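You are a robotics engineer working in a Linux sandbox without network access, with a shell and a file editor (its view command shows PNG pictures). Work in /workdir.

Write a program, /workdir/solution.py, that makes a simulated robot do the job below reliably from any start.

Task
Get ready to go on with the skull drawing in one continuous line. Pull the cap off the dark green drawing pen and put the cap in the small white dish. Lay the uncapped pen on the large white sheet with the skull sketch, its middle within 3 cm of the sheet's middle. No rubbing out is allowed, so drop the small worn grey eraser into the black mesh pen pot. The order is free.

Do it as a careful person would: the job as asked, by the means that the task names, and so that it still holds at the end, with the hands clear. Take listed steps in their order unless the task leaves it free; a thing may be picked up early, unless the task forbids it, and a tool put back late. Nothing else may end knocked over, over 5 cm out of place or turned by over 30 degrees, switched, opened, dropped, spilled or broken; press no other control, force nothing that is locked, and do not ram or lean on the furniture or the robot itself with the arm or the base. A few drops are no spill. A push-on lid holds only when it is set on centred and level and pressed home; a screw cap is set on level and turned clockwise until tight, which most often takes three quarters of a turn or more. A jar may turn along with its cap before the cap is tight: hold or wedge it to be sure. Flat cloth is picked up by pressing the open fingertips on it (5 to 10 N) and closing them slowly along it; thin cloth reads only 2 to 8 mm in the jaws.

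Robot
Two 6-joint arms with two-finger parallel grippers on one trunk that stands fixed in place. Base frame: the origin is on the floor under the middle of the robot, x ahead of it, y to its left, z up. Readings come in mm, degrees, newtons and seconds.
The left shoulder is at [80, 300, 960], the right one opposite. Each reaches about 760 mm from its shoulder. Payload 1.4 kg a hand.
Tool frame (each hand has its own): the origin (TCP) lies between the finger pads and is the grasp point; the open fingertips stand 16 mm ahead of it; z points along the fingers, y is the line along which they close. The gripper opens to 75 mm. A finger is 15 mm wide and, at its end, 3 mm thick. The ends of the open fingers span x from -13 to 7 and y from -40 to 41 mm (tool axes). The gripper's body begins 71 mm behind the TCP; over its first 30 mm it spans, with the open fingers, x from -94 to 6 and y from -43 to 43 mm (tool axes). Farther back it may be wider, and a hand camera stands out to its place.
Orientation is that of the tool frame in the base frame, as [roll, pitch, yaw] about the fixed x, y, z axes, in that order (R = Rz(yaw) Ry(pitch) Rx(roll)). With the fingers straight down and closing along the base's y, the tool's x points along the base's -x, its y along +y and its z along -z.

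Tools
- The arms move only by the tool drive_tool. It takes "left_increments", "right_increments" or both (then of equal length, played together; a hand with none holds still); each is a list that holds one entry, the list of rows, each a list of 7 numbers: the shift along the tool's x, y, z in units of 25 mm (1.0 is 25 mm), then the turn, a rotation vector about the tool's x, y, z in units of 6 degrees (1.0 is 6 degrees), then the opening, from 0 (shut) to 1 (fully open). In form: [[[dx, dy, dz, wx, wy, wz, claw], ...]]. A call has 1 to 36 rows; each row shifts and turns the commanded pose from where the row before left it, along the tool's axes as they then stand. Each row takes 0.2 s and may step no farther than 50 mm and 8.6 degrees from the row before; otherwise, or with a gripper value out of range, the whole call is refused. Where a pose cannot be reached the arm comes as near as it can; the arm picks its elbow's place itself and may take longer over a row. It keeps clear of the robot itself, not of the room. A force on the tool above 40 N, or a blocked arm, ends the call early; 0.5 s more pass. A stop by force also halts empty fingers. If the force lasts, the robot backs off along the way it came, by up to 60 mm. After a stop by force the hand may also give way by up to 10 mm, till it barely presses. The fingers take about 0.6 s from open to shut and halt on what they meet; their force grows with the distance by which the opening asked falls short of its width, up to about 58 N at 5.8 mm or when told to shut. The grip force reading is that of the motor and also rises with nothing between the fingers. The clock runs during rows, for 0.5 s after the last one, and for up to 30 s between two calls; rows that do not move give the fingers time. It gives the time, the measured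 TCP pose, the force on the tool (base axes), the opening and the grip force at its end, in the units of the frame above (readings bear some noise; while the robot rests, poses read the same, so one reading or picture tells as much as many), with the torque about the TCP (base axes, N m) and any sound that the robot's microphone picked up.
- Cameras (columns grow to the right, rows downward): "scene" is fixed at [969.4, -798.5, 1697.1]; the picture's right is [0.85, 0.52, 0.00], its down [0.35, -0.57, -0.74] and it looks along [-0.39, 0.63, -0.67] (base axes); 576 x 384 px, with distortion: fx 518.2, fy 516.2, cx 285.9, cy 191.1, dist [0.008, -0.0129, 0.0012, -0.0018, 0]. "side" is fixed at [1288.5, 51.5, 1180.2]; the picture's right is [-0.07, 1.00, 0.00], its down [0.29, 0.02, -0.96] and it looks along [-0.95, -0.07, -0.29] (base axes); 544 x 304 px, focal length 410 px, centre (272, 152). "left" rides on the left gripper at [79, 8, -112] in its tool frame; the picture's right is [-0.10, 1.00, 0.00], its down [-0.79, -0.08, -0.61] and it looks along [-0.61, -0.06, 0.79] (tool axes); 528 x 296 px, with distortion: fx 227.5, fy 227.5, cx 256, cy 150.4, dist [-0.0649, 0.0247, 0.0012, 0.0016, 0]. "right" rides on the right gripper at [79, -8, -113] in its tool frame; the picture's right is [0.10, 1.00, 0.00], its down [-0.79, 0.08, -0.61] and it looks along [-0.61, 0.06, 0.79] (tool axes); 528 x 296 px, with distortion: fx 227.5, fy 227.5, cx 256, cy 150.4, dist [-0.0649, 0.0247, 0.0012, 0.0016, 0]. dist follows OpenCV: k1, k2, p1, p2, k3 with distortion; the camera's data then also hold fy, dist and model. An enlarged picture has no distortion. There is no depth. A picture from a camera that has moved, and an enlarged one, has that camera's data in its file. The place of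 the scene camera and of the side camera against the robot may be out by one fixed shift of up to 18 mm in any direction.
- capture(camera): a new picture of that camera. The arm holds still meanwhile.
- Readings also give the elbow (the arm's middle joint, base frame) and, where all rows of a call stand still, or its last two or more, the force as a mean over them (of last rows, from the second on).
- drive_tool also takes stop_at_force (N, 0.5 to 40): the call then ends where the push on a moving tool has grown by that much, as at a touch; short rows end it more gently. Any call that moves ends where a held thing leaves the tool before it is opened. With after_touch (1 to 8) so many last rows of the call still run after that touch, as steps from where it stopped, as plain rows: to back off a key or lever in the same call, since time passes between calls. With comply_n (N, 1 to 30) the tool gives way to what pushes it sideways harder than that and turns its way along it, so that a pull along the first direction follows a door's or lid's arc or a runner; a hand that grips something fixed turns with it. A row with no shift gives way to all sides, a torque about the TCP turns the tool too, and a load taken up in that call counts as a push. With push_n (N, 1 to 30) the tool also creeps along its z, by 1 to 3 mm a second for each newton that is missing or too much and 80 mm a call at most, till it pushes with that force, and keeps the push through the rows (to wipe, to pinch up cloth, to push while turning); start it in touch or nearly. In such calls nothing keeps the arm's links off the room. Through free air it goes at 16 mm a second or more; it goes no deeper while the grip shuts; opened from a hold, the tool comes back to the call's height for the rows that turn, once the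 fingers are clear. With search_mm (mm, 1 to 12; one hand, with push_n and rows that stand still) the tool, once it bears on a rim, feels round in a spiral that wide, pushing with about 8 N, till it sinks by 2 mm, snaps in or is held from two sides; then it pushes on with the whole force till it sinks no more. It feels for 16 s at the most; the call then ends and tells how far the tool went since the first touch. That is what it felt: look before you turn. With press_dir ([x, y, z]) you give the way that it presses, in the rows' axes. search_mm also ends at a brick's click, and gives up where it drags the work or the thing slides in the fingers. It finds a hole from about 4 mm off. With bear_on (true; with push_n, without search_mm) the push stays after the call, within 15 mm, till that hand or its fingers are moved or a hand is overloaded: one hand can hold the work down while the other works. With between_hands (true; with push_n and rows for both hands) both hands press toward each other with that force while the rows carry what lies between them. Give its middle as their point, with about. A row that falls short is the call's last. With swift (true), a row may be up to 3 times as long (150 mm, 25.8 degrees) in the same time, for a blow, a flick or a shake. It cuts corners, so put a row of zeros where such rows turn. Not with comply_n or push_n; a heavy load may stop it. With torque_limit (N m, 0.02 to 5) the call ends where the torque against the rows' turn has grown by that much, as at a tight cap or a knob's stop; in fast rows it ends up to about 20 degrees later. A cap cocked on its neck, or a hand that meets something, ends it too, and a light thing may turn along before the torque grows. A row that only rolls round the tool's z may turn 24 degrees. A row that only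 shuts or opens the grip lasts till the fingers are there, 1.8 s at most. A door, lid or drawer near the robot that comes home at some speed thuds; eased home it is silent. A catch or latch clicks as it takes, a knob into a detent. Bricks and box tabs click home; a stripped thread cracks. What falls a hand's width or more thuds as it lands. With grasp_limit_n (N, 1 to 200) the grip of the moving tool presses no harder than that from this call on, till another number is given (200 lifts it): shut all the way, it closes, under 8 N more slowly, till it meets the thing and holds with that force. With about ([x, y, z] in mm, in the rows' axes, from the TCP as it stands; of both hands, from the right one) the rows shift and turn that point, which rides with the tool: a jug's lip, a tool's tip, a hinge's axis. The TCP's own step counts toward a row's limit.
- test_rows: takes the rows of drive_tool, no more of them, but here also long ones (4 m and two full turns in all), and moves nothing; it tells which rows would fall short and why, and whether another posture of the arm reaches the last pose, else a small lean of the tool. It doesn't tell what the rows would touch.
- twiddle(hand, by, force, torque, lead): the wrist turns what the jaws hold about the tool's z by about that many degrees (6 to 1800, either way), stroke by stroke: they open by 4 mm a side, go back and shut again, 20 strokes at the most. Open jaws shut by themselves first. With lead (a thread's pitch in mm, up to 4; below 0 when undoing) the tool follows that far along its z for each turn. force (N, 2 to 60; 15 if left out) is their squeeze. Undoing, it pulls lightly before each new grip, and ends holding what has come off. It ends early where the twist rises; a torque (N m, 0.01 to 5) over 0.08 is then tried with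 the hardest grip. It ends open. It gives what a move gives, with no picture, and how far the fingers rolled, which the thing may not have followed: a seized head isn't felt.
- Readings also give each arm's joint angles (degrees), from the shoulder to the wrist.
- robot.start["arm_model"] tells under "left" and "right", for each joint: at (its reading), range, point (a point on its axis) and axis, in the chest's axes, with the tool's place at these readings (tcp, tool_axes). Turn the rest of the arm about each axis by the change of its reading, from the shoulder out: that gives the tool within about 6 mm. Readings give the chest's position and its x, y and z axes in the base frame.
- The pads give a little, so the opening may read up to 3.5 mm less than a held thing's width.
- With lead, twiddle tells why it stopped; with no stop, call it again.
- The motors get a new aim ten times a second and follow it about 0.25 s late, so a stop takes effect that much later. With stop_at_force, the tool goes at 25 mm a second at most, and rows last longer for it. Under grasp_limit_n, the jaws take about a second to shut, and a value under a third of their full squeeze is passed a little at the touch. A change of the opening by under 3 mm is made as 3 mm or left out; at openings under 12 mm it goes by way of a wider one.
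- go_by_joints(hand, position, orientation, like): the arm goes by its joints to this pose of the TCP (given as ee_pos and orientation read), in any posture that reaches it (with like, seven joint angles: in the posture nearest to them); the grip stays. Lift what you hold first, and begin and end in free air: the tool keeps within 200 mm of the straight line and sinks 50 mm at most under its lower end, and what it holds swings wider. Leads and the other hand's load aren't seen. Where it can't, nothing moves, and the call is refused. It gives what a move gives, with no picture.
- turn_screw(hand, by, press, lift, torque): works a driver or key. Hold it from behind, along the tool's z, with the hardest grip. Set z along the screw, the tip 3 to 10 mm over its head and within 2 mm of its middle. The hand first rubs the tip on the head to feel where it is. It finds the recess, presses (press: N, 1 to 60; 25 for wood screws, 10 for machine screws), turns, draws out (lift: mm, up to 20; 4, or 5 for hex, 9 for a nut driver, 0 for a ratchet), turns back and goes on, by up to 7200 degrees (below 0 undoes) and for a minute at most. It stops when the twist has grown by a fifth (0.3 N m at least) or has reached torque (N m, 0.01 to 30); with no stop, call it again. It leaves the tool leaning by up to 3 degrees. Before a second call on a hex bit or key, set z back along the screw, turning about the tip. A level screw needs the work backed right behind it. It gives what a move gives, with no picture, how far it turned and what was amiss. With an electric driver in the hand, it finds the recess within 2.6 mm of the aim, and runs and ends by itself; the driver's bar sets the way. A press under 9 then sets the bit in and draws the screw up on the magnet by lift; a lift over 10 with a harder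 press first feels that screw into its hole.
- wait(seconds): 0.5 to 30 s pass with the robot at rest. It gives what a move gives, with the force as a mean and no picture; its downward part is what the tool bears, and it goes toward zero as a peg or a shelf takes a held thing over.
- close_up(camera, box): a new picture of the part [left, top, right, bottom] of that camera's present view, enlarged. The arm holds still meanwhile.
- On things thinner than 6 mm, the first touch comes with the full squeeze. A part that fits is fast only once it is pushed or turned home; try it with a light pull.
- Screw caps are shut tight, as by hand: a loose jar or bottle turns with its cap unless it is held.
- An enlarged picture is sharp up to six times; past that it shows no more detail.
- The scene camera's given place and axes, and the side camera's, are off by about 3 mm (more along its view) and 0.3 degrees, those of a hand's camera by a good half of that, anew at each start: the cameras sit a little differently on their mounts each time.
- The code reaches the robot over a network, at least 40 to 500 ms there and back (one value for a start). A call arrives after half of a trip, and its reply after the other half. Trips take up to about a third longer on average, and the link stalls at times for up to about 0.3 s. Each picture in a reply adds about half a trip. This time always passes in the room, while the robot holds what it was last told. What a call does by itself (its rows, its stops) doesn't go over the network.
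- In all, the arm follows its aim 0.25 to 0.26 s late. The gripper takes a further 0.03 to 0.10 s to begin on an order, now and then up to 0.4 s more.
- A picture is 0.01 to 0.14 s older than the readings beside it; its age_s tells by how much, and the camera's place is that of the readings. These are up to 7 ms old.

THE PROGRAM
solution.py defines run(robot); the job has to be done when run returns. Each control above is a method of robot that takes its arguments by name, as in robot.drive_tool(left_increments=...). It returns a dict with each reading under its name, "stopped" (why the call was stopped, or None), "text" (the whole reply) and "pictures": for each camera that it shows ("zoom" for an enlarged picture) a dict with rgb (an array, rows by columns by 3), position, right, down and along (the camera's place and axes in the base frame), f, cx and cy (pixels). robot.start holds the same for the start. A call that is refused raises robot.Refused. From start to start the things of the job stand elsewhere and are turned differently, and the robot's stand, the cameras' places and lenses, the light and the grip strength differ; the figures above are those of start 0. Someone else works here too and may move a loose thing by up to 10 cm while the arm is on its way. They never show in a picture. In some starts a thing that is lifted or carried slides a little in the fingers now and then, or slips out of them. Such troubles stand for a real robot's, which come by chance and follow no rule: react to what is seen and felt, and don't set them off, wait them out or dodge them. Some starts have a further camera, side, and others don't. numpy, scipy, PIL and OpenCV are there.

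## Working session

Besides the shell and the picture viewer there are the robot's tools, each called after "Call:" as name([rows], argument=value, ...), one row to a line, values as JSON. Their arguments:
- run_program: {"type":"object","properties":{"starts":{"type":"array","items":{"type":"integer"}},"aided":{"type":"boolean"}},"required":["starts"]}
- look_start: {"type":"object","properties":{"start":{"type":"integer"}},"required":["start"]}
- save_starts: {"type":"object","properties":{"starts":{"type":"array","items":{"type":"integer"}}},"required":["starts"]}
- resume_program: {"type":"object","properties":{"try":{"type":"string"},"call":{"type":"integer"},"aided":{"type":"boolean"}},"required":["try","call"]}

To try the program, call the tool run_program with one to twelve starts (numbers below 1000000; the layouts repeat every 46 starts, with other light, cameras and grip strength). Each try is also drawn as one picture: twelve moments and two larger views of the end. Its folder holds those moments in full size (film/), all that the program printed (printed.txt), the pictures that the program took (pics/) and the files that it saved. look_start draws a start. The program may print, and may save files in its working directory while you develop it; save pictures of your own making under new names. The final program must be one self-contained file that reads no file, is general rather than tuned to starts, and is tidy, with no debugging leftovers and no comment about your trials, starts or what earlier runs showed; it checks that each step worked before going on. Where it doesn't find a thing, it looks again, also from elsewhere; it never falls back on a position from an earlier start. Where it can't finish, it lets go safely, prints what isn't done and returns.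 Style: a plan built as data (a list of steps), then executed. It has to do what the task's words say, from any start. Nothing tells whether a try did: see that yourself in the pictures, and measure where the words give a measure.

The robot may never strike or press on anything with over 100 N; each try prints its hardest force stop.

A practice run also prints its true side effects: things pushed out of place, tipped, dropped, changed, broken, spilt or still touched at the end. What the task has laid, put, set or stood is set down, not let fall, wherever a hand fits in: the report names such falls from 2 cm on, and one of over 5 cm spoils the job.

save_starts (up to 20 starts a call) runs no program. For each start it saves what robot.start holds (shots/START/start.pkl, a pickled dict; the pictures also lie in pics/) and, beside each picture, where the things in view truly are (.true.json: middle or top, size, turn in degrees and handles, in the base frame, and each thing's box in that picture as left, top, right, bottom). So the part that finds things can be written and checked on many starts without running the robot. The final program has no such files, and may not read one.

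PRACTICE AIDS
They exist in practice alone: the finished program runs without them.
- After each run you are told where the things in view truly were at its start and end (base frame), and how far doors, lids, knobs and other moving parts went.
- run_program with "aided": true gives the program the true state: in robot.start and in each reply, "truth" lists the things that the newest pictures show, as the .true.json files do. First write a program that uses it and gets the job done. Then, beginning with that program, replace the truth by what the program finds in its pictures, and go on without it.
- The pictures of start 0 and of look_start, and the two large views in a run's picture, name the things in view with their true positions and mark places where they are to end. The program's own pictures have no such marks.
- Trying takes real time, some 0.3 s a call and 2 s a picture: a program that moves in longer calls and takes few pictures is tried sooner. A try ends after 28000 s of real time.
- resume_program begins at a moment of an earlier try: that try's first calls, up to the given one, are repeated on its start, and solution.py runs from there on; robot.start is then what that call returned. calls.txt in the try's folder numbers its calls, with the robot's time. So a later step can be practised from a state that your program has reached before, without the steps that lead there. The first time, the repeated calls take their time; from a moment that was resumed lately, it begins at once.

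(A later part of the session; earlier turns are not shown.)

Call:
run_program(starts=[476,480,481,482,484,485,486,487,488,489,490,491], aided=true)

```text
start 476: the program ran to its end; ended at 151 s after 118 calls; force stops 0; side effects: none; picture: runs/041_start476/film.png
truly, at the start (base frame, mm): drawing pen middle [411.0, 12.0, 756.0], turned 133.0 degrees; mixing dish middle [247.0, 253.0, 765.0], turned -150.0 degrees; drawing sheet middle [639.0, 209.0, 750.0], its own corners [[390.0, 250.0, 750.0], [679.0, -42.0, 758.0], [890.0, 169.0, 754.0], [593.0, 465.0, 754.0]], 100% lying open; worn eraser middle [553.0, -134.0, 754.0], turned -45.0 degrees; pen pot middle [527.0, -53.0, 799.0], turned 54.0 degrees; blank sheet middle [441.0, 527.0, 750.0], its own corners [[262.0, 500.0, 750.0], [407.0, 349.0, 753.0], [620.0, 555.0, 757.0], [475.0, 706.0, 750.0]], 100% lying open; brown wrapping paper middle [297.0, 514.0, 752.0], its own corners [[133.0, 507.0, 750.0], [330.0, 389.0, 752.0], [475.0, 516.0, 753.0], [217.0, 689.0, 756.0]], 100% lying open; buff packing paper middle [318.0, 542.0, 752.0], its own corners [[117.0, 575.0, 756.0], [341.0, 357.0, 760.0], [509.0, 515.0, 761.0], [286.0, 745.0, 756.0]], 100% lying open; pen cap middle [367.0, -27.0, 756.0], turned 133.0 degrees; white pastel pencil middle [640.0, 547.0, 754.0], turned -52.0 degrees; model skull middle [782.0, 496.0, 826.0], turned -5.0 degrees
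truly, at the end (base frame, mm): drawing pen middle [633.0, 207.0, 756.0], turned -121.0 degrees; mixing dish middle [248.0, 253.0, 765.0], turned -150.0 degrees; drawing sheet middle [635.0, 206.0, 750.0], its own corners [[386.0, 244.0, 750.0], [677.0, -45.0, 758.0], [887.0, 167.0, 754.0], [587.0, 461.0, 754.0]], 100% lying open; worn eraser middle [517.0, -75.0, 767.0], turned -13.0 degrees; pen pot middle [527.0, -53.0, 799.0], turned 54.0 degrees; brown wrapping paper middle [297.0, 514.0, 752.0], its own corners [[133.0, 507.0, 750.0], [330.0, 389.0, 752.0], [475.0, 516.0, 753.0], [217.0, 689.0, 756.0]], 100% lying open; buff packing paper middle [318.0, 542.0, 752.0], its own corners [[117.0, 575.0, 756.0], [341.0, 357.0, 760.0], [509.0, 515.0, 761.0], [286.0, 745.0, 756.0]], 100% lying open; blank sheet middle [441.0, 527.0, 750.0], its own corners [[262.0, 500.0, 750.0], [407.0, 349.0, 753.0], [620.0, 555.0, 757.0], [475.0, 706.0, 750.0]], 100% lying open; pen cap middle [248.0, 256.0, 763.0], turned 180.0 degrees; white pastel pencil middle [640.0, 547.0, 754.0], turned -52.0 degrees; turntable plate middle [594.0, 764.0, 788.0], turned to -0.0 degrees (shut 0.0, open 360.0)
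truly, parts that move: turntable plate turns from 0 (shut) to 360 (open) degrees: -0 at the start, -0 to -0 on the way, -0 at the end
The job is done.
calls 118 pics 52 cpu 18

start 480: the program ran to its end; ended at 128 s after 115 calls; force stops 0; side effects: none; picture: runs/041_start480/film.png
truly, at the start (base frame, mm): drawing pen middle [411.0, 12.0, 756.0], turned 133.0 degrees; mixing dish middle [330.0, 72.0, 765.0], turned -164.0 degrees; drawing sheet middle [639.0, 209.0, 750.0], its own corners [[390.0, 250.0, 750.0], [679.0, -42.0, 758.0], [890.0, 169.0, 754.0], [593.0, 465.0, 754.0]], 100% lying open; worn eraser middle [427.0, -119.0, 754.0], turned -2.0 degrees; pen pot middle [713.0, -186.0, 799.0], turned -151.0 degrees; blank sheet middle [441.0, 527.0, 750.0], its own corners [[262.0, 500.0, 750.0], [407.0, 349.0, 753.0], [620.0, 555.0, 757.0], [475.0, 706.0, 750.0]], 100% lying open; brown wrapping paper middle [297.0, 514.0, 752.0], its own corners [[133.0, 507.0, 750.0], [330.0, 389.0, 752.0], [475.0, 516.0, 753.0], [217.0, 689.0, 756.0]], 100% lying open; buff packing paper middle [318.0, 542.0, 752.0], its own corners [[117.0, 575.0, 756.0], [341.0, 357.0, 760.0], [509.0, 515.0, 761.0], [286.0, 745.0, 756.0]], 100% lying open; pen cap middle [367.0, -27.0, 756.0], turned 133.0 degrees; white pastel pencil middle [640.0, 547.0, 754.0], turned -52.0 degrees; model skull middle [782.0, 496.0, 826.0], turned -5.0 degrees
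truly, at the end (base frame, mm): drawing pen middle [629.0, 208.0, 756.0], turned -130.0 degrees; mixing dish middle [330.0, 73.0, 765.0], turned -165.0 degrees; drawing sheet middle [636.0, 205.0, 750.0], its own corners [[387.0, 242.0, 750.0], [679.0, -46.0, 758.0], [888.0, 167.0, 754.0], [587.0, 460.0, 754.0]], 100% lying open; worn eraser middle [729.0, -202.0, 758.0], turned 167.0 degrees; pen pot middle [714.0, -187.0, 799.0], turned -151.0 degrees; brown wrapping paper middle [297.0, 514.0, 752.0], its own corners [[133.0, 507.0, 750.0], [330.0, 389.0, 752.0], [475.0, 516.0, 753.0], [217.0, 689.0, 756.0]], 100% lying open; buff packing paper middle [318.0, 542.0, 752.0], its own corners [[117.0, 575.0, 756.0], [341.0, 357.0, 760.0], [509.0, 515.0, 761.0], [286.0, 745.0, 756.0]], 100% lying open; blank sheet middle [441.0, 527.0, 750.0], its own corners [[262.0, 500.0, 750.0], [407.0, 349.0, 753.0], [620.0, 555.0, 757.0], [475.0, 706.0, 750.0]], 100% lying open; white pastel pencil middle [640.0, 547.0, 754.0], turned -52.0 degrees; turntable plate middle [594.0, 764.0, 788.0], turned to -0.0 degrees (shut 0.0, open 360.0)
truly, parts that move: turntable plate turns from 0 (shut) to 360 (open) degrees: -0 at the start, -0 to -0 on the way, -0 at the end
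The job is done.
calls 115 pics 50 cpu 18

start 481: the program ran to its end; ended at 149 s after 119 calls; force stops 0; side effects: none; picture: runs/041_start481/film.png
truly, at the start (base frame, mm): drawing pen middle [376.0, 48.0, 756.0], turned 133.0 degrees; mixing dish middle [288.0, 135.0, 765.0], turned 112.0 degrees; drawing sheet middle [603.0, 245.0, 750.0], its own corners [[354.0, 285.0, 750.0], [643.0, -7.0, 758.0], [854.0, 204.0, 754.0], [557.0, 501.0, 754.0]], 100% lying open; worn eraser middle [435.0, -8.0, 754.0], turned 23.0 degrees; pen pot middle [549.0, -18.0, 799.0], turned -79.0 degrees; blank sheet middle [406.0, 563.0, 750.0], its own corners [[226.0, 535.0, 750.0], [372.0, 384.0, 753.0], [585.0, 591.0, 757.0], [440.0, 741.0, 750.0]], 100% lying open; brown wrapping paper middle [262.0, 550.0, 752.0], its own corners [[98.0, 543.0, 750.0], [294.0, 424.0, 752.0], [439.0, 551.0, 753.0], [181.0, 724.0, 756.0]], 100% lying open; pen cap middle [332.0, 9.0, 756.0], turned 133.0 degrees; buff packing paper middle [283.0, 578.0, 752.0], its own corners [[81.0, 611.0, 756.0], [306.0, 392.0, 760.0], [474.0, 550.0, 761.0], [251.0, 780.0, 756.0]], 100% lying open; white pastel pencil middle [605.0, 582.0, 754.0], turned -52.0 degrees; ink bottle cap middle [809.0, 341.0, 803.0], turned -25.0 degrees; ink bottle middle [809.0, 341.0, 778.0], turned -25.0 degrees; model skull middle [747.0, 531.0, 826.0], turned -5.0 degrees
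truly, at the end (base frame, mm): drawing pen middle [609.0, 231.0, 756.0], turned 27.0 degrees; mixing dish middle [288.0, 135.0, 765.0], turned 112.0 degrees; drawing sheet middle [606.0, 248.0, 750.0], its own corners [[357.0, 288.0, 750.0], [646.0, -4.0, 758.0], [857.0, 207.0, 754.0], [560.0, 504.0, 754.0]], 100% lying open; worn eraser middle [548.0, -17.0, 758.0], turned 4.0 degrees; pen pot middle [549.0, -18.0, 799.0], turned -79.0 degrees; brown wrapping paper middle [262.0, 550.0, 752.0], its own corners [[98.0, 543.0, 750.0], [294.0, 424.0, 752.0], [439.0, 551.0, 753.0], [181.0, 724.0, 756.0]], 100% lying open; buff packing paper middle [283.0, 578.0, 752.0], its own corners [[81.0, 611.0, 756.0], [306.0, 392.0, 760.0], [474.0, 550.0, 761.0], [251.0, 780.0, 756.0]], 100% lying open; blank sheet middle [406.0, 563.0, 750.0], its own corners [[226.0, 535.0, 750.0], [372.0, 384.0, 753.0], [585.0, 591.0, 757.0], [440.0, 741.0, 750.0]], 100% lying open; white pastel pencil middle [605.0, 582.0, 754.0], turned -52.0 degrees; pen cap middle [292.0, 138.0, 763.0], turned 171.0 degrees; turntable plate middle [559.0, 799.0, 788.0], turned to -0.0 degrees (shut 0.0, open 360.0)
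truly, parts that move: turntable plate turns from 0 (shut) to 360 (open) degrees: -0 at the start, -0 to -0 on the way, -0 at the end
The job is done.
calls 119 pics 51 cpu 18

start 482: the program ran to its end; ended at 508 s after 313 calls; force stops 0; side effects: none; picture: runs/041_start482/film.png
truly, at the start (base frame, mm): drawing pen middle [482.0, 12.0, 756.0], turned 133.0 degrees; mixing dish middle [337.0, 221.0, 765.0], turned -117.0 degrees; drawing sheet middle [709.0, 209.0, 750.0], its own corners [[461.0, 250.0, 750.0], [749.0, -42.0, 758.0], [961.0, 169.0, 754.0], [663.0, 465.0, 754.0]], 100% lying open; worn eraser middle [567.0, -253.0, 754.0], turned 108.0 degrees; pen pot middle [679.0, -105.0, 799.0], turned 133.0 degrees; brown wrapping paper middle [368.0, 514.0, 752.0], its own corners [[204.0, 507.0, 750.0], [401.0, 389.0, 752.0], [545.0, 516.0, 753.0], [287.0, 689.0, 756.0]], 100% lying open; buff packing paper middle [389.0, 542.0, 752.0], its own corners [[187.0, 575.0, 756.0], [412.0, 357.0, 760.0], [580.0, 515.0, 761.0], [357.0, 745.0, 756.0]], 100% lying open; blank sheet middle [512.0, 527.0, 750.0], its own corners [[332.0, 500.0, 750.0], [478.0, 349.0, 753.0], [691.0, 555.0, 757.0], [546.0, 706.0, 750.0]], 100% lying open; pen cap middle [438.0, -27.0, 756.0], turned 133.0 degrees; white pastel pencil middle [711.0, 547.0, 754.0], turned -52.0 degrees
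truly, at the end (base frame, mm): drawing pen middle [721.0, 202.0, 756.0], turned 79.0 degrees; mixing dish middle [337.0, 221.0, 765.0], turned -117.0 degrees; drawing sheet middle [710.0, 210.0, 750.0], its own corners [[462.0, 251.0, 750.0], [750.0, -42.0, 758.0], [961.0, 169.0, 754.0], [665.0, 466.0, 754.0]], 100% lying open; worn eraser middle [677.0, -127.0, 762.0], turned -144.0 degrees; pen pot middle [679.0, -105.0, 799.0], turned 133.0 degrees; brown wrapping paper middle [368.0, 514.0, 752.0], its own corners [[204.0, 507.0, 750.0], [401.0, 389.0, 752.0], [545.0, 516.0, 753.0], [287.0, 689.0, 756.0]], 100% lying open; buff packing paper middle [389.0, 542.0, 752.0], its own corners [[187.0, 575.0, 756.0], [412.0, 357.0, 760.0], [580.0, 515.0, 761.0], [357.0, 745.0, 756.0]], 100% lying open; blank sheet middle [512.0, 527.0, 750.0], its own corners [[332.0, 500.0, 750.0], [478.0, 349.0, 753.0], [691.0, 555.0, 757.0], [546.0, 706.0, 750.0]], 100% lying open; pen cap middle [341.0, 226.0, 763.0], turned 0.0 degrees
!! call 90 pull_apart it slipped out of the fingers
!! call 122 pull the cap off the pen it slipped out of the fingers
!! call 142 set_aside it slipped out of the fingers
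!! call 188 pull_apart it slipped out of the fingers
!! call 258 fetch a hand with a load is in the way
The job is done.
calls 313 pics 107 cpu 45

start 484: the program ran to its end; ended at 138 s after 117 calls; force stops 0; side effects: none; picture: runs/041_start484/film.png
truly, at the start (base frame, mm): drawing pen middle [411.0, 12.0, 756.0], turned 133.0 degrees; mixing dish middle [315.0, 42.0, 765.0], turned -145.0 degrees; drawing sheet middle [639.0, 209.0, 750.0], its own corners [[390.0, 250.0, 750.0], [679.0, -42.0, 758.0], [890.0, 169.0, 754.0], [593.0, 465.0, 754.0]], 100% lying open; worn eraser middle [500.0, -18.0, 754.0], turned 174.0 degrees; pen pot middle [639.0, -229.0, 799.0], turned -62.0 degrees; blank sheet middle [441.0, 527.0, 750.0], its own corners [[262.0, 500.0, 750.0], [407.0, 349.0, 753.0], [620.0, 555.0, 757.0], [475.0, 706.0, 750.0]], 100% lying open; brown wrapping paper middle [297.0, 514.0, 752.0], its own corners [[133.0, 507.0, 750.0], [330.0, 389.0, 752.0], [475.0, 516.0, 753.0], [217.0, 689.0, 756.0]], 100% lying open; buff packing paper middle [318.0, 542.0, 752.0], its own corners [[117.0, 575.0, 756.0], [341.0, 357.0, 760.0], [509.0, 515.0, 761.0], [286.0, 745.0, 756.0]], 100% lying open; pen cap middle [367.0, -27.0, 756.0], turned 133.0 degrees; white pastel pencil middle [640.0, 547.0, 754.0], turned -52.0 degrees; model skull middle [782.0, 496.0, 826.0], turned -5.0 degrees
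truly, at the end (base frame, mm): drawing pen middle [634.0, 208.0, 756.0], turned -129.0 degrees; mixing dish middle [315.0, 43.0, 765.0], turned -145.0 degrees; drawing sheet middle [640.0, 214.0, 750.0], its own corners [[392.0, 254.0, 750.0], [680.0, -38.0, 758.0], [892.0, 173.0, 754.0], [595.0, 470.0, 754.0]], 100% lying open; worn eraser middle [638.0, -248.0, 758.0], turned -168.0 degrees; pen pot middle [639.0, -229.0, 799.0], turned -62.0 degrees; brown wrapping paper middle [297.0, 514.0, 752.0], its own corners [[133.0, 507.0, 750.0], [330.0, 389.0, 752.0], [475.0, 516.0, 753.0], [217.0, 689.0, 756.0]], 100% lying open; buff packing paper middle [318.0, 542.0, 752.0], its own corners [[117.0, 575.0, 756.0], [341.0, 357.0, 760.0], [509.0, 515.0, 761.0], [286.0, 745.0, 756.0]], 100% lying open; blank sheet middle [441.0, 527.0, 750.0], its own corners [[262.0, 500.0, 750.0], [407.0, 349.0, 753.0], [620.0, 555.0, 757.0], [475.0, 706.0, 750.0]], 100% lying open; white pastel pencil middle [640.0, 547.0, 754.0], turned -52.0 degrees; turntable plate middle [594.0, 764.0, 788.0], turned to -0.0 degrees (shut 0.0, open 360.0); model turntable middle [594.0, 764.0, 765.0], turned -45.0 degrees
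truly, parts that move: turntable plate turns from 0 (shut) to 360 (open) degrees: -0 at the start, -0 to -0 on the way, -0 at the end
The job is done.
calls 117 pics 51 cpu 19

start 485: the program ran to its end; ended at 131 s after 116 calls; force stops 0; side effects: none; picture: runs/041_start485/film.png
truly, at the start (base frame, mm): drawing pen middle [376.0, 48.0, 756.0], turned 133.0 degrees; mixing dish middle [332.0, 153.0, 765.0], turned -165.0 degrees; drawing sheet middle [603.0, 245.0, 750.0], its own corners [[354.0, 285.0, 750.0], [643.0, -7.0, 758.0], [854.0, 204.0, 754.0], [557.0, 501.0, 754.0]], 100% lying open; worn eraser middle [525.0, -115.0, 754.0], turned -28.0 degrees; pen pot middle [496.0, 33.0, 799.0], turned 109.0 degrees; blank sheet middle [406.0, 563.0, 750.0], its own corners [[226.0, 535.0, 750.0], [372.0, 384.0, 753.0], [585.0, 591.0, 757.0], [440.0, 741.0, 750.0]], 100% lying open; brown wrapping paper middle [262.0, 550.0, 752.0], its own corners [[98.0, 543.0, 750.0], [294.0, 424.0, 752.0], [439.0, 551.0, 753.0], [181.0, 724.0, 756.0]], 100% lying open; buff packing paper middle [283.0, 578.0, 752.0], its own corners [[81.0, 611.0, 756.0], [306.0, 392.0, 760.0], [474.0, 550.0, 761.0], [251.0, 780.0, 756.0]], 100% lying open; pen cap middle [332.0, 9.0, 756.0], turned 133.0 degrees; white pastel pencil middle [605.0, 582.0, 754.0], turned -52.0 degrees; ink bottle cap middle [809.0, 341.0, 803.0], turned -25.0 degrees; model skull middle [747.0, 531.0, 826.0], turned -5.0 degrees; ink bottle middle [809.0, 341.0, 778.0], turned -25.0 degrees
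truly, at the end (base frame, mm): drawing pen middle [593.0, 249.0, 756.0], turned -149.0 degrees; mixing dish middle [332.0, 154.0, 765.0], turned -165.0 degrees; drawing sheet middle [606.0, 245.0, 750.0], its own corners [[358.0, 286.0, 750.0], [646.0, -6.0, 758.0], [857.0, 204.0, 754.0], [561.0, 501.0, 754.0]], 100% lying open; worn eraser middle [492.0, 57.0, 765.0], turned -176.0 degrees; pen pot middle [496.0, 33.0, 799.0], turned 109.0 degrees; brown wrapping paper middle [262.0, 550.0, 752.0], its own corners [[98.0, 543.0, 750.0], [294.0, 424.0, 752.0], [439.0, 551.0, 753.0], [181.0, 724.0, 756.0]], 100% lying open; buff packing paper middle [283.0, 578.0, 752.0], its own corners [[81.0, 611.0, 756.0], [306.0, 392.0, 760.0], [474.0, 550.0, 761.0], [251.0, 780.0, 756.0]], 100% lying open; blank sheet middle [406.0, 563.0, 750.0], its own corners [[226.0, 535.0, 750.0], [372.0, 384.0, 753.0], [585.0, 591.0, 757.0], [440.0, 741.0, 750.0]], 100% lying open; pen cap middle [337.0, 157.0, 763.0], turned 160.0 degrees; white pastel pencil middle [605.0, 582.0, 754.0], turned -52.0 degrees
truly, parts that move: turntable plate turns from 0 (shut) to 360 (open) degrees: -0 at the start, -0 to -0 on the way, -0 at the end
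The job is done.
calls 116 pics 50 cpu 18

start 486: the program ran to its end; ended at 147 s after 117 calls; force stops 0; side effects: none; picture: runs/041_start486/film.png
truly, at the start (base frame, mm): drawing pen middle [411.0, 83.0, 756.0], turned 133.0 degrees; mixing dish middle [279.0, 273.0, 765.0], turned -37.0 degrees; drawing sheet middle [639.0, 280.0, 750.0], its own corners [[390.0, 321.0, 750.0], [679.0, 29.0, 758.0], [890.0, 239.0, 754.0], [593.0, 536.0, 754.0]], 100% lying open; worn eraser middle [509.0, -22.0, 754.0], turned -87.0 degrees; pen pot middle [602.0, -47.0, 799.0], turned -141.0 degrees; pen cap middle [367.0, 44.0, 756.0], turned 133.0 degrees; blank sheet middle [441.0, 598.0, 750.0], its own corners [[262.0, 570.0, 750.0], [407.0, 419.0, 753.0], [620.0, 626.0, 757.0], [475.0, 777.0, 750.0]], 100% lying open; brown wrapping paper middle [297.0, 585.0, 752.0], its own corners [[133.0, 578.0, 750.0], [330.0, 459.0, 752.0], [475.0, 586.0, 753.0], [217.0, 760.0, 756.0]], 100% lying open; buff packing paper middle [318.0, 613.0, 752.0], its own corners [[117.0, 646.0, 756.0], [341.0, 428.0, 760.0], [509.0, 586.0, 761.0], [286.0, 815.0, 756.0]], 100% lying open; white pastel pencil middle [640.0, 618.0, 754.0], turned -52.0 degrees
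truly, at the end (base frame, mm): drawing pen middle [631.0, 280.0, 756.0], turned -129.0 degrees; mixing dish middle [279.0, 273.0, 765.0], turned -37.0 degrees; drawing sheet middle [638.0, 281.0, 750.0], its own corners [[388.0, 318.0, 750.0], [681.0, 30.0, 758.0], [889.0, 243.0, 754.0], [589.0, 536.0, 754.0]], 100% lying open; worn eraser middle [614.0, -53.0, 758.0], turned -112.0 degrees; pen pot middle [602.0, -47.0, 799.0], turned -141.0 degrees; brown wrapping paper middle [297.0, 585.0, 752.0], its own corners [[133.0, 578.0, 750.0], [330.0, 459.0, 752.0], [475.0, 586.0, 753.0], [217.0, 760.0, 756.0]], 100% lying open; buff packing paper middle [318.0, 613.0, 752.0], its own corners [[117.0, 646.0, 756.0], [341.0, 428.0, 760.0], [509.0, 586.0, 761.0], [286.0, 815.0, 756.0]], 100% lying open; blank sheet middle [441.0, 598.0, 750.0], its own corners [[262.0, 570.0, 750.0], [407.0, 419.0, 753.0], [620.0, 626.0, 757.0], [475.0, 777.0, 750.0]], 100% lying open; pen cap middle [281.0, 272.0, 763.0], turned 170.0 degrees; white pastel pencil middle [640.0, 618.0, 754.0], turned -52.0 degrees
The job is done.
calls 117 pics 50 cpu 17

start 487: the program ran to its end; ended at 228 s after 170 calls; force stops 0; side effects: none; picture: runs/041_start487/film.png
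truly, at the start (base frame, mm): drawing pen middle [411.0, 83.0, 756.0], turned 133.0 degrees; mixing dish middle [354.0, 185.0, 765.0], turned 144.0 degrees; drawing sheet middle [639.0, 280.0, 750.0], its own corners [[390.0, 321.0, 750.0], [679.0, 29.0, 758.0], [890.0, 239.0, 754.0], [593.0, 536.0, 754.0]], 100% lying open; worn eraser middle [447.0, -43.0, 754.0], turned 111.0 degrees; pen pot middle [548.0, -32.0, 799.0], turned -150.0 degrees; pen cap middle [367.0, 44.0, 756.0], turned 133.0 degrees; blank sheet middle [441.0, 598.0, 750.0], its own corners [[262.0, 570.0, 750.0], [407.0, 419.0, 753.0], [620.0, 626.0, 757.0], [475.0, 777.0, 750.0]], 100% lying open; brown wrapping paper middle [297.0, 585.0, 752.0], its own corners [[133.0, 578.0, 750.0], [330.0, 459.0, 752.0], [475.0, 586.0, 753.0], [217.0, 760.0, 756.0]], 100% lying open; buff packing paper middle [318.0, 613.0, 752.0], its own corners [[117.0, 646.0, 756.0], [341.0, 428.0, 760.0], [509.0, 586.0, 761.0], [286.0, 815.0, 756.0]], 100% lying open; white pastel pencil middle [640.0, 618.0, 754.0], turned -52.0 degrees
truly, at the end (base frame, mm): drawing pen middle [641.0, 276.0, 756.0], turned 69.0 degrees; mixing dish middle [355.0, 185.0, 765.0], turned 144.0 degrees; drawing sheet middle [637.0, 278.0, 750.0], its own corners [[388.0, 317.0, 750.0], [677.0, 26.0, 758.0], [888.0, 238.0, 754.0], [590.0, 533.0, 754.0]], 100% lying open; worn eraser middle [545.0, -24.0, 758.0], turned 138.0 degrees; pen pot middle [548.0, -32.0, 799.0], turned -150.0 degrees; brown wrapping paper middle [297.0, 585.0, 752.0], its own corners [[133.0, 578.0, 750.0], [330.0, 459.0, 752.0], [475.0, 586.0, 753.0], [217.0, 760.0, 756.0]], 100% lying open; buff packing paper middle [318.0, 613.0, 752.0], its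 own corners [[117.0, 646.0, 756.0], [341.0, 428.0, 760.0], [509.0, 586.0, 761.0], [286.0, 815.0, 756.0]], 100% lying open; blank sheet middle [441.0, 598.0, 750.0], its own corners [[262.0, 570.0, 750.0], [407.0, 419.0, 753.0], [620.0, 626.0, 757.0], [475.0, 777.0, 750.0]], 100% lying open; pen cap middle [356.0, 187.0, 763.0], turned 161.0 degrees; white pastel pencil middle [640.0, 618.0, 754.0], turned -52.0 degrees
!! call 89 pull_apart it slipped out of the fingers
The job is done.
calls 170 pics 72 cpu 25

start 488: the program ran to its end; ended at 129 s after 117 calls; force stops 0; side effects: none; picture: runs/041_start488/film.png
truly, at the start (base frame, mm): drawing pen middle [447.0, -23.0, 756.0], turned 133.0 degrees; mixing dish middle [340.0, 127.0, 765.0], turned 52.0 degrees; drawing sheet middle [674.0, 174.0, 750.0], its own corners [[425.0, 215.0, 750.0], [714.0, -77.0, 758.0], [925.0, 133.0, 754.0], [628.0, 430.0, 754.0]], 100% lying open; worn eraser middle [511.0, -216.0, 754.0], turned 96.0 degrees; pen pot middle [687.0, -175.0, 799.0], turned 10.0 degrees; brown wrapping paper middle [333.0, 479.0, 752.0], its own corners [[169.0, 472.0, 750.0], [365.0, 353.0, 752.0], [510.0, 480.0, 753.0], [252.0, 654.0, 756.0]], 100% lying open; blank sheet middle [477.0, 492.0, 750.0], its own corners [[297.0, 464.0, 750.0], [443.0, 313.0, 753.0], [656.0, 520.0, 757.0], [510.0, 671.0, 750.0]], 100% lying open; buff packing paper middle [354.0, 507.0, 752.0], its own corners [[152.0, 540.0, 756.0], [377.0, 322.0, 760.0], [545.0, 480.0, 761.0], [321.0, 709.0, 756.0]], 100% lying open; pen cap middle [402.0, -62.0, 756.0], turned 133.0 degrees; white pastel pencil middle [675.0, 512.0, 754.0], turned -52.0 degrees
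truly, at the end (base frame, mm): drawing pen middle [667.0, 178.0, 756.0], turned -120.0 degrees; mixing dish middle [340.0, 127.0, 765.0], turned 52.0 degrees; drawing sheet middle [676.0, 174.0, 750.0], its own corners [[427.0, 214.0, 750.0], [716.0, -78.0, 758.0], [927.0, 133.0, 754.0], [630.0, 430.0, 754.0]], 100% lying open; worn eraser middle [696.0, -170.0, 758.0], turned 118.0 degrees; pen pot middle [687.0, -175.0, 799.0], turned 10.0 degrees; brown wrapping paper middle [333.0, 479.0, 752.0], its own corners [[169.0, 472.0, 750.0], [365.0, 353.0, 752.0], [510.0, 480.0, 753.0], [252.0, 654.0, 756.0]], 100% lying open; buff packing paper middle [354.0, 507.0, 752.0], its own corners [[152.0, 540.0, 756.0], [377.0, 322.0, 760.0], [545.0, 480.0, 761.0], [321.0, 709.0, 756.0]], 100% lying open; blank sheet middle [477.0, 492.0, 750.0], its own corners [[297.0, 464.0, 750.0], [443.0, 313.0, 753.0], [656.0, 520.0, 757.0], [510.0, 671.0, 750.0]], 100% lying open; white pastel pencil middle [675.0, 512.0, 754.0], turned -52.0 degrees; pen cap middle [343.0, 126.0, 763.0], turned -180.0 degrees; turntable plate middle [629.0, 728.0, 788.0], turned to -0.0 degrees (shut 0.0, open 360.0); model turntable middle [629.0, 728.0, 765.0], turned -45.0 degrees
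truly, parts that move: turntable plate turns from 0 (shut) to 360 (open) degrees: -0 at the start, -0 to -0 on the way, -0 at the end
The job is done.
calls 117 pics 51 cpu 18

start 489: the program ran to its end; ended at 135 s after 115 calls; force stops 0; side effects: none; picture: runs/041_start489/film.png
truly, at the start (base frame, mm): drawing pen middle [411.0, 12.0, 756.0], turned 133.0 degrees; mixing dish middle [281.0, 140.0, 765.0], turned -21.0 degrees; drawing sheet middle [639.0, 209.0, 750.0], its own corners [[390.0, 250.0, 750.0], [679.0, -42.0, 758.0], [890.0, 169.0, 754.0], [593.0, 465.0, 754.0]], 100% lying open; worn eraser middle [534.0, -192.0, 754.0], turned 87.0 degrees; pen pot middle [694.0, -210.0, 799.0], turned -49.0 degrees; blank sheet middle [441.0, 527.0, 750.0], its own corners [[262.0, 500.0, 750.0], [407.0, 349.0, 753.0], [620.0, 555.0, 757.0], [475.0, 706.0, 750.0]], 100% lying open; brown wrapping paper middle [297.0, 514.0, 752.0], its own corners [[133.0, 507.0, 750.0], [330.0, 389.0, 752.0], [475.0, 516.0, 753.0], [217.0, 689.0, 756.0]], 100% lying open; buff packing paper middle [318.0, 542.0, 752.0], its own corners [[117.0, 575.0, 756.0], [341.0, 357.0, 760.0], [509.0, 515.0, 761.0], [286.0, 745.0, 756.0]], 100% lying open; pen cap middle [367.0, -27.0, 756.0], turned 133.0 degrees; white pastel pencil middle [640.0, 547.0, 754.0], turned -52.0 degrees; model skull middle [782.0, 496.0, 826.0], turned -5.0 degrees
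truly, at the end (base frame, mm): drawing pen middle [643.0, 205.0, 756.0], turned -132.0 degrees; mixing dish middle [282.0, 140.0, 765.0], turned -21.0 degrees; drawing sheet middle [637.0, 207.0, 750.0], its own corners [[387.0, 246.0, 750.0], [678.0, -44.0, 758.0], [888.0, 168.0, 754.0], [589.0, 462.0, 754.0]], 100% lying open; worn eraser middle [721.0, -211.0, 764.0], turned 73.0 degrees; pen pot middle [694.0, -210.0, 799.0], turned -49.0 degrees; brown wrapping paper middle [297.0, 514.0, 752.0], its own corners [[133.0, 507.0, 750.0], [330.0, 389.0, 752.0], [475.0, 516.0, 753.0], [217.0, 689.0, 756.0]], 100% lying open; buff packing paper middle [318.0, 542.0, 752.0], its own corners [[117.0, 575.0, 756.0], [341.0, 357.0, 760.0], [509.0, 515.0, 761.0], [286.0, 745.0, 756.0]], 100% lying open; blank sheet middle [441.0, 527.0, 750.0], its own corners [[262.0, 500.0, 750.0], [407.0, 349.0, 753.0], [620.0, 555.0, 757.0], [475.0, 706.0, 750.0]], 100% lying open; pen cap middle [288.0, 144.0, 763.0], turned 176.0 degrees; white pastel pencil middle [640.0, 547.0, 754.0], turned -52.0 degrees; turntable plate middle [594.0, 764.0, 788.0], turned to -0.0 degrees (shut 0.0, open 360.0)
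truly, parts that move: turntable plate turns from 0 (shut) to 360 (open) degrees: -0 at the start, -0 to -0 on the way, -0 at the end
The job is done.
calls 115 pics 50 cpu 18

start 490: the program ran to its end; ended at 156 s after 114 calls; force stops 0; side effects: none; picture: runs/041_start490/film.png
truly, at the start (base frame, mm): drawing pen middle [447.0, -23.0, 756.0], turned 133.0 degrees; mixing dish middle [331.0, 93.0, 765.0], turned -93.0 degrees; drawing sheet middle [674.0, 174.0, 750.0], its own corners [[425.0, 215.0, 750.0], [714.0, -77.0, 758.0], [925.0, 133.0, 754.0], [628.0, 430.0, 754.0]], 100% lying open; worn eraser middle [572.0, -225.0, 754.0], turned 129.0 degrees; pen pot middle [531.0, -135.0, 799.0], turned 17.0 degrees; brown wrapping paper middle [333.0, 479.0, 752.0], its own corners [[169.0, 472.0, 750.0], [365.0, 353.0, 752.0], [510.0, 480.0, 753.0], [252.0, 654.0, 756.0]], 100% lying open; blank sheet middle [477.0, 492.0, 750.0], its own corners [[297.0, 464.0, 750.0], [443.0, 313.0, 753.0], [656.0, 520.0, 757.0], [510.0, 671.0, 750.0]], 100% lying open; buff packing paper middle [354.0, 507.0, 752.0], its own corners [[152.0, 540.0, 756.0], [377.0, 322.0, 760.0], [545.0, 480.0, 761.0], [321.0, 709.0, 756.0]], 100% lying open; pen cap middle [402.0, -62.0, 756.0], turned 133.0 degrees; white pastel pencil middle [675.0, 512.0, 754.0], turned -52.0 degrees
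truly, at the end (base frame, mm): drawing pen middle [667.0, 170.0, 756.0], turned -112.0 degrees; mixing dish middle [331.0, 94.0, 765.0], turned -93.0 degrees; drawing sheet middle [670.0, 172.0, 750.0], its own corners [[421.0, 212.0, 750.0], [710.0, -80.0, 758.0], [922.0, 131.0, 754.0], [624.0, 428.0, 754.0]], 100% lying open; worn eraser middle [532.0, -130.0, 758.0], turned 127.0 degrees; pen pot middle [531.0, -135.0, 799.0], turned 17.0 degrees; brown wrapping paper middle [333.0, 479.0, 752.0], its own corners [[169.0, 472.0, 750.0], [365.0, 353.0, 752.0], [510.0, 480.0, 753.0], [252.0, 654.0, 756.0]], 100% lying open; buff packing paper middle [354.0, 507.0, 752.0], its own corners [[152.0, 540.0, 756.0], [377.0, 322.0, 760.0], [545.0, 480.0, 761.0], [321.0, 709.0, 756.0]], 100% lying open; blank sheet middle [477.0, 492.0, 750.0], its own corners [[297.0, 464.0, 750.0], [443.0, 313.0, 753.0], [656.0, 520.0, 757.0], [510.0, 671.0, 750.0]], 100% lying open; white pastel pencil middle [675.0, 512.0, 754.0], turned -52.0 degrees; pen cap middle [336.0, 98.0, 763.0], turned 178.0 degrees; turntable plate middle [629.0, 728.0, 788.0], turned to -0.0 degrees (shut 0.0, open 360.0)
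truly, parts that move: turntable plate turns from 0 (shut) to 360 (open) degrees: -0 at the start, -0 to -0 on the way, -0 at the end
The job is done.
calls 114 pics 50 cpu 19

start 491: the program ran to its end; ended at 153 s after 119 calls; force stops 0; side effects: none; picture: runs/041_start491/film.png
truly, at the start (base frame, mm): drawing pen middle [447.0, -23.0, 756.0], turned 133.0 degrees; mixing dish middle [241.0, 136.0, 765.0], turned -4.0 degrees; drawing sheet middle [674.0, 174.0, 750.0], its own corners [[425.0, 215.0, 750.0], [714.0, -77.0, 758.0], [925.0, 133.0, 754.0], [628.0, 430.0, 754.0]], 100% lying open; worn eraser middle [520.0, -108.0, 754.0], turned 123.0 degrees; pen pot middle [717.0, -194.0, 799.0], turned -22.0 degrees; brown wrapping paper middle [333.0, 479.0, 752.0], its own corners [[169.0, 472.0, 750.0], [365.0, 353.0, 752.0], [510.0, 480.0, 753.0], [252.0, 654.0, 756.0]], 100% lying open; blank sheet middle [477.0, 492.0, 750.0], its own corners [[297.0, 464.0, 750.0], [443.0, 313.0, 753.0], [656.0, 520.0, 757.0], [510.0, 671.0, 750.0]], 100% lying open; buff packing paper middle [354.0, 507.0, 752.0], its own corners [[152.0, 540.0, 756.0], [377.0, 322.0, 760.0], [545.0, 480.0, 761.0], [321.0, 709.0, 756.0]], 100% lying open; pen cap middle [402.0, -62.0, 756.0], turned 133.0 degrees; white pastel pencil middle [675.0, 512.0, 754.0], turned -52.0 degrees
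truly, at the end (base frame, mm): drawing pen middle [672.0, 182.0, 756.0], turned -101.0 degrees; mixing dish middle [241.0, 137.0, 765.0], turned -4.0 degrees; drawing sheet middle [674.0, 169.0, 750.0], its own corners [[425.0, 208.0, 750.0], [716.0, -82.0, 758.0], [926.0, 130.0, 754.0], [627.0, 425.0, 754.0]], 100% lying open; worn eraser middle [727.0, -189.0, 758.0], turned 105.0 degrees; pen pot middle [717.0, -194.0, 799.0], turned -22.0 degrees; brown wrapping paper middle [333.0, 479.0, 752.0], its own corners [[169.0, 472.0, 750.0], [365.0, 353.0, 752.0], [510.0, 480.0, 753.0], [252.0, 654.0, 756.0]], 100% lying open; buff packing paper middle [354.0, 507.0, 752.0], its own corners [[152.0, 540.0, 756.0], [377.0, 322.0, 760.0], [545.0, 480.0, 761.0], [321.0, 709.0, 756.0]], 100% lying open; blank sheet middle [477.0, 492.0, 750.0], its own corners [[297.0, 464.0, 750.0], [443.0, 313.0, 753.0], [656.0, 520.0, 757.0], [510.0, 671.0, 750.0]], 100% lying open; pen cap middle [240.0, 142.0, 763.0], turned -171.0 degrees; white pastel pencil middle [675.0, 512.0, 754.0], turned -52.0 degrees; turntable plate middle [629.0, 728.0, 788.0], turned to -0.0 degrees (shut 0.0, open 360.0)
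truly, parts that move: turntable plate turns from 0 (shut) to 360 (open) degrees: -0 at the start, -0 to -0 on the way, -0 at the end
The job is done.
calls 119 pics 50 cpu 19
```

```bash
cd /workdir && ls && ls dev src && cat dev/build.sh && wc -l src/*.py
```

```text
__pycache__
dev
dev_look.png
pics
runs
shots
solution.py
src
start0
dev:
build.sh
crowd.py
ed.py
ev.py
fault.py
final_v1.py
flip.py
flipfault.py
geo.py
gone.py
grasp.py
hooks.py
kin.py
l.py
lib0.py
look2.py
m.py
mont.py
off.py
p1.py
probe.py
reg.py
score.py
short.py
show.py
src_v1
t1.py
t10.py
t11.py
t12.py
t13.py
t14.py
t15.py
t2.py
t3.py
t4.py
t5.py
t6.py
t7.py
t8.py
t9.py
tr.sh

src:
a_geometry.py
b_vision.py
c_arms.py
d_hands.py
e_job.py
#!/bin/bash
# build.sh [verbosity]  -> practice build;  build.sh final -> clean file
cd /workdir
cat src/*.py > solution.py
if [ "$1" != final ]; then echo "VERBOSE=${1:-0}" >> solution.py; cat dev/hooks.py >> solution.py; for f in "${@:2}"; do cat $f >> solution.py; done; fi
python3 -m py_compile solution.py && wc -l solution.py
  173 src/a_geometry.py
  351 src/b_vision.py
  208 src/c_arms.py
  355 src/d_hands.py
  452 src/e_job.py
 1539 total
```

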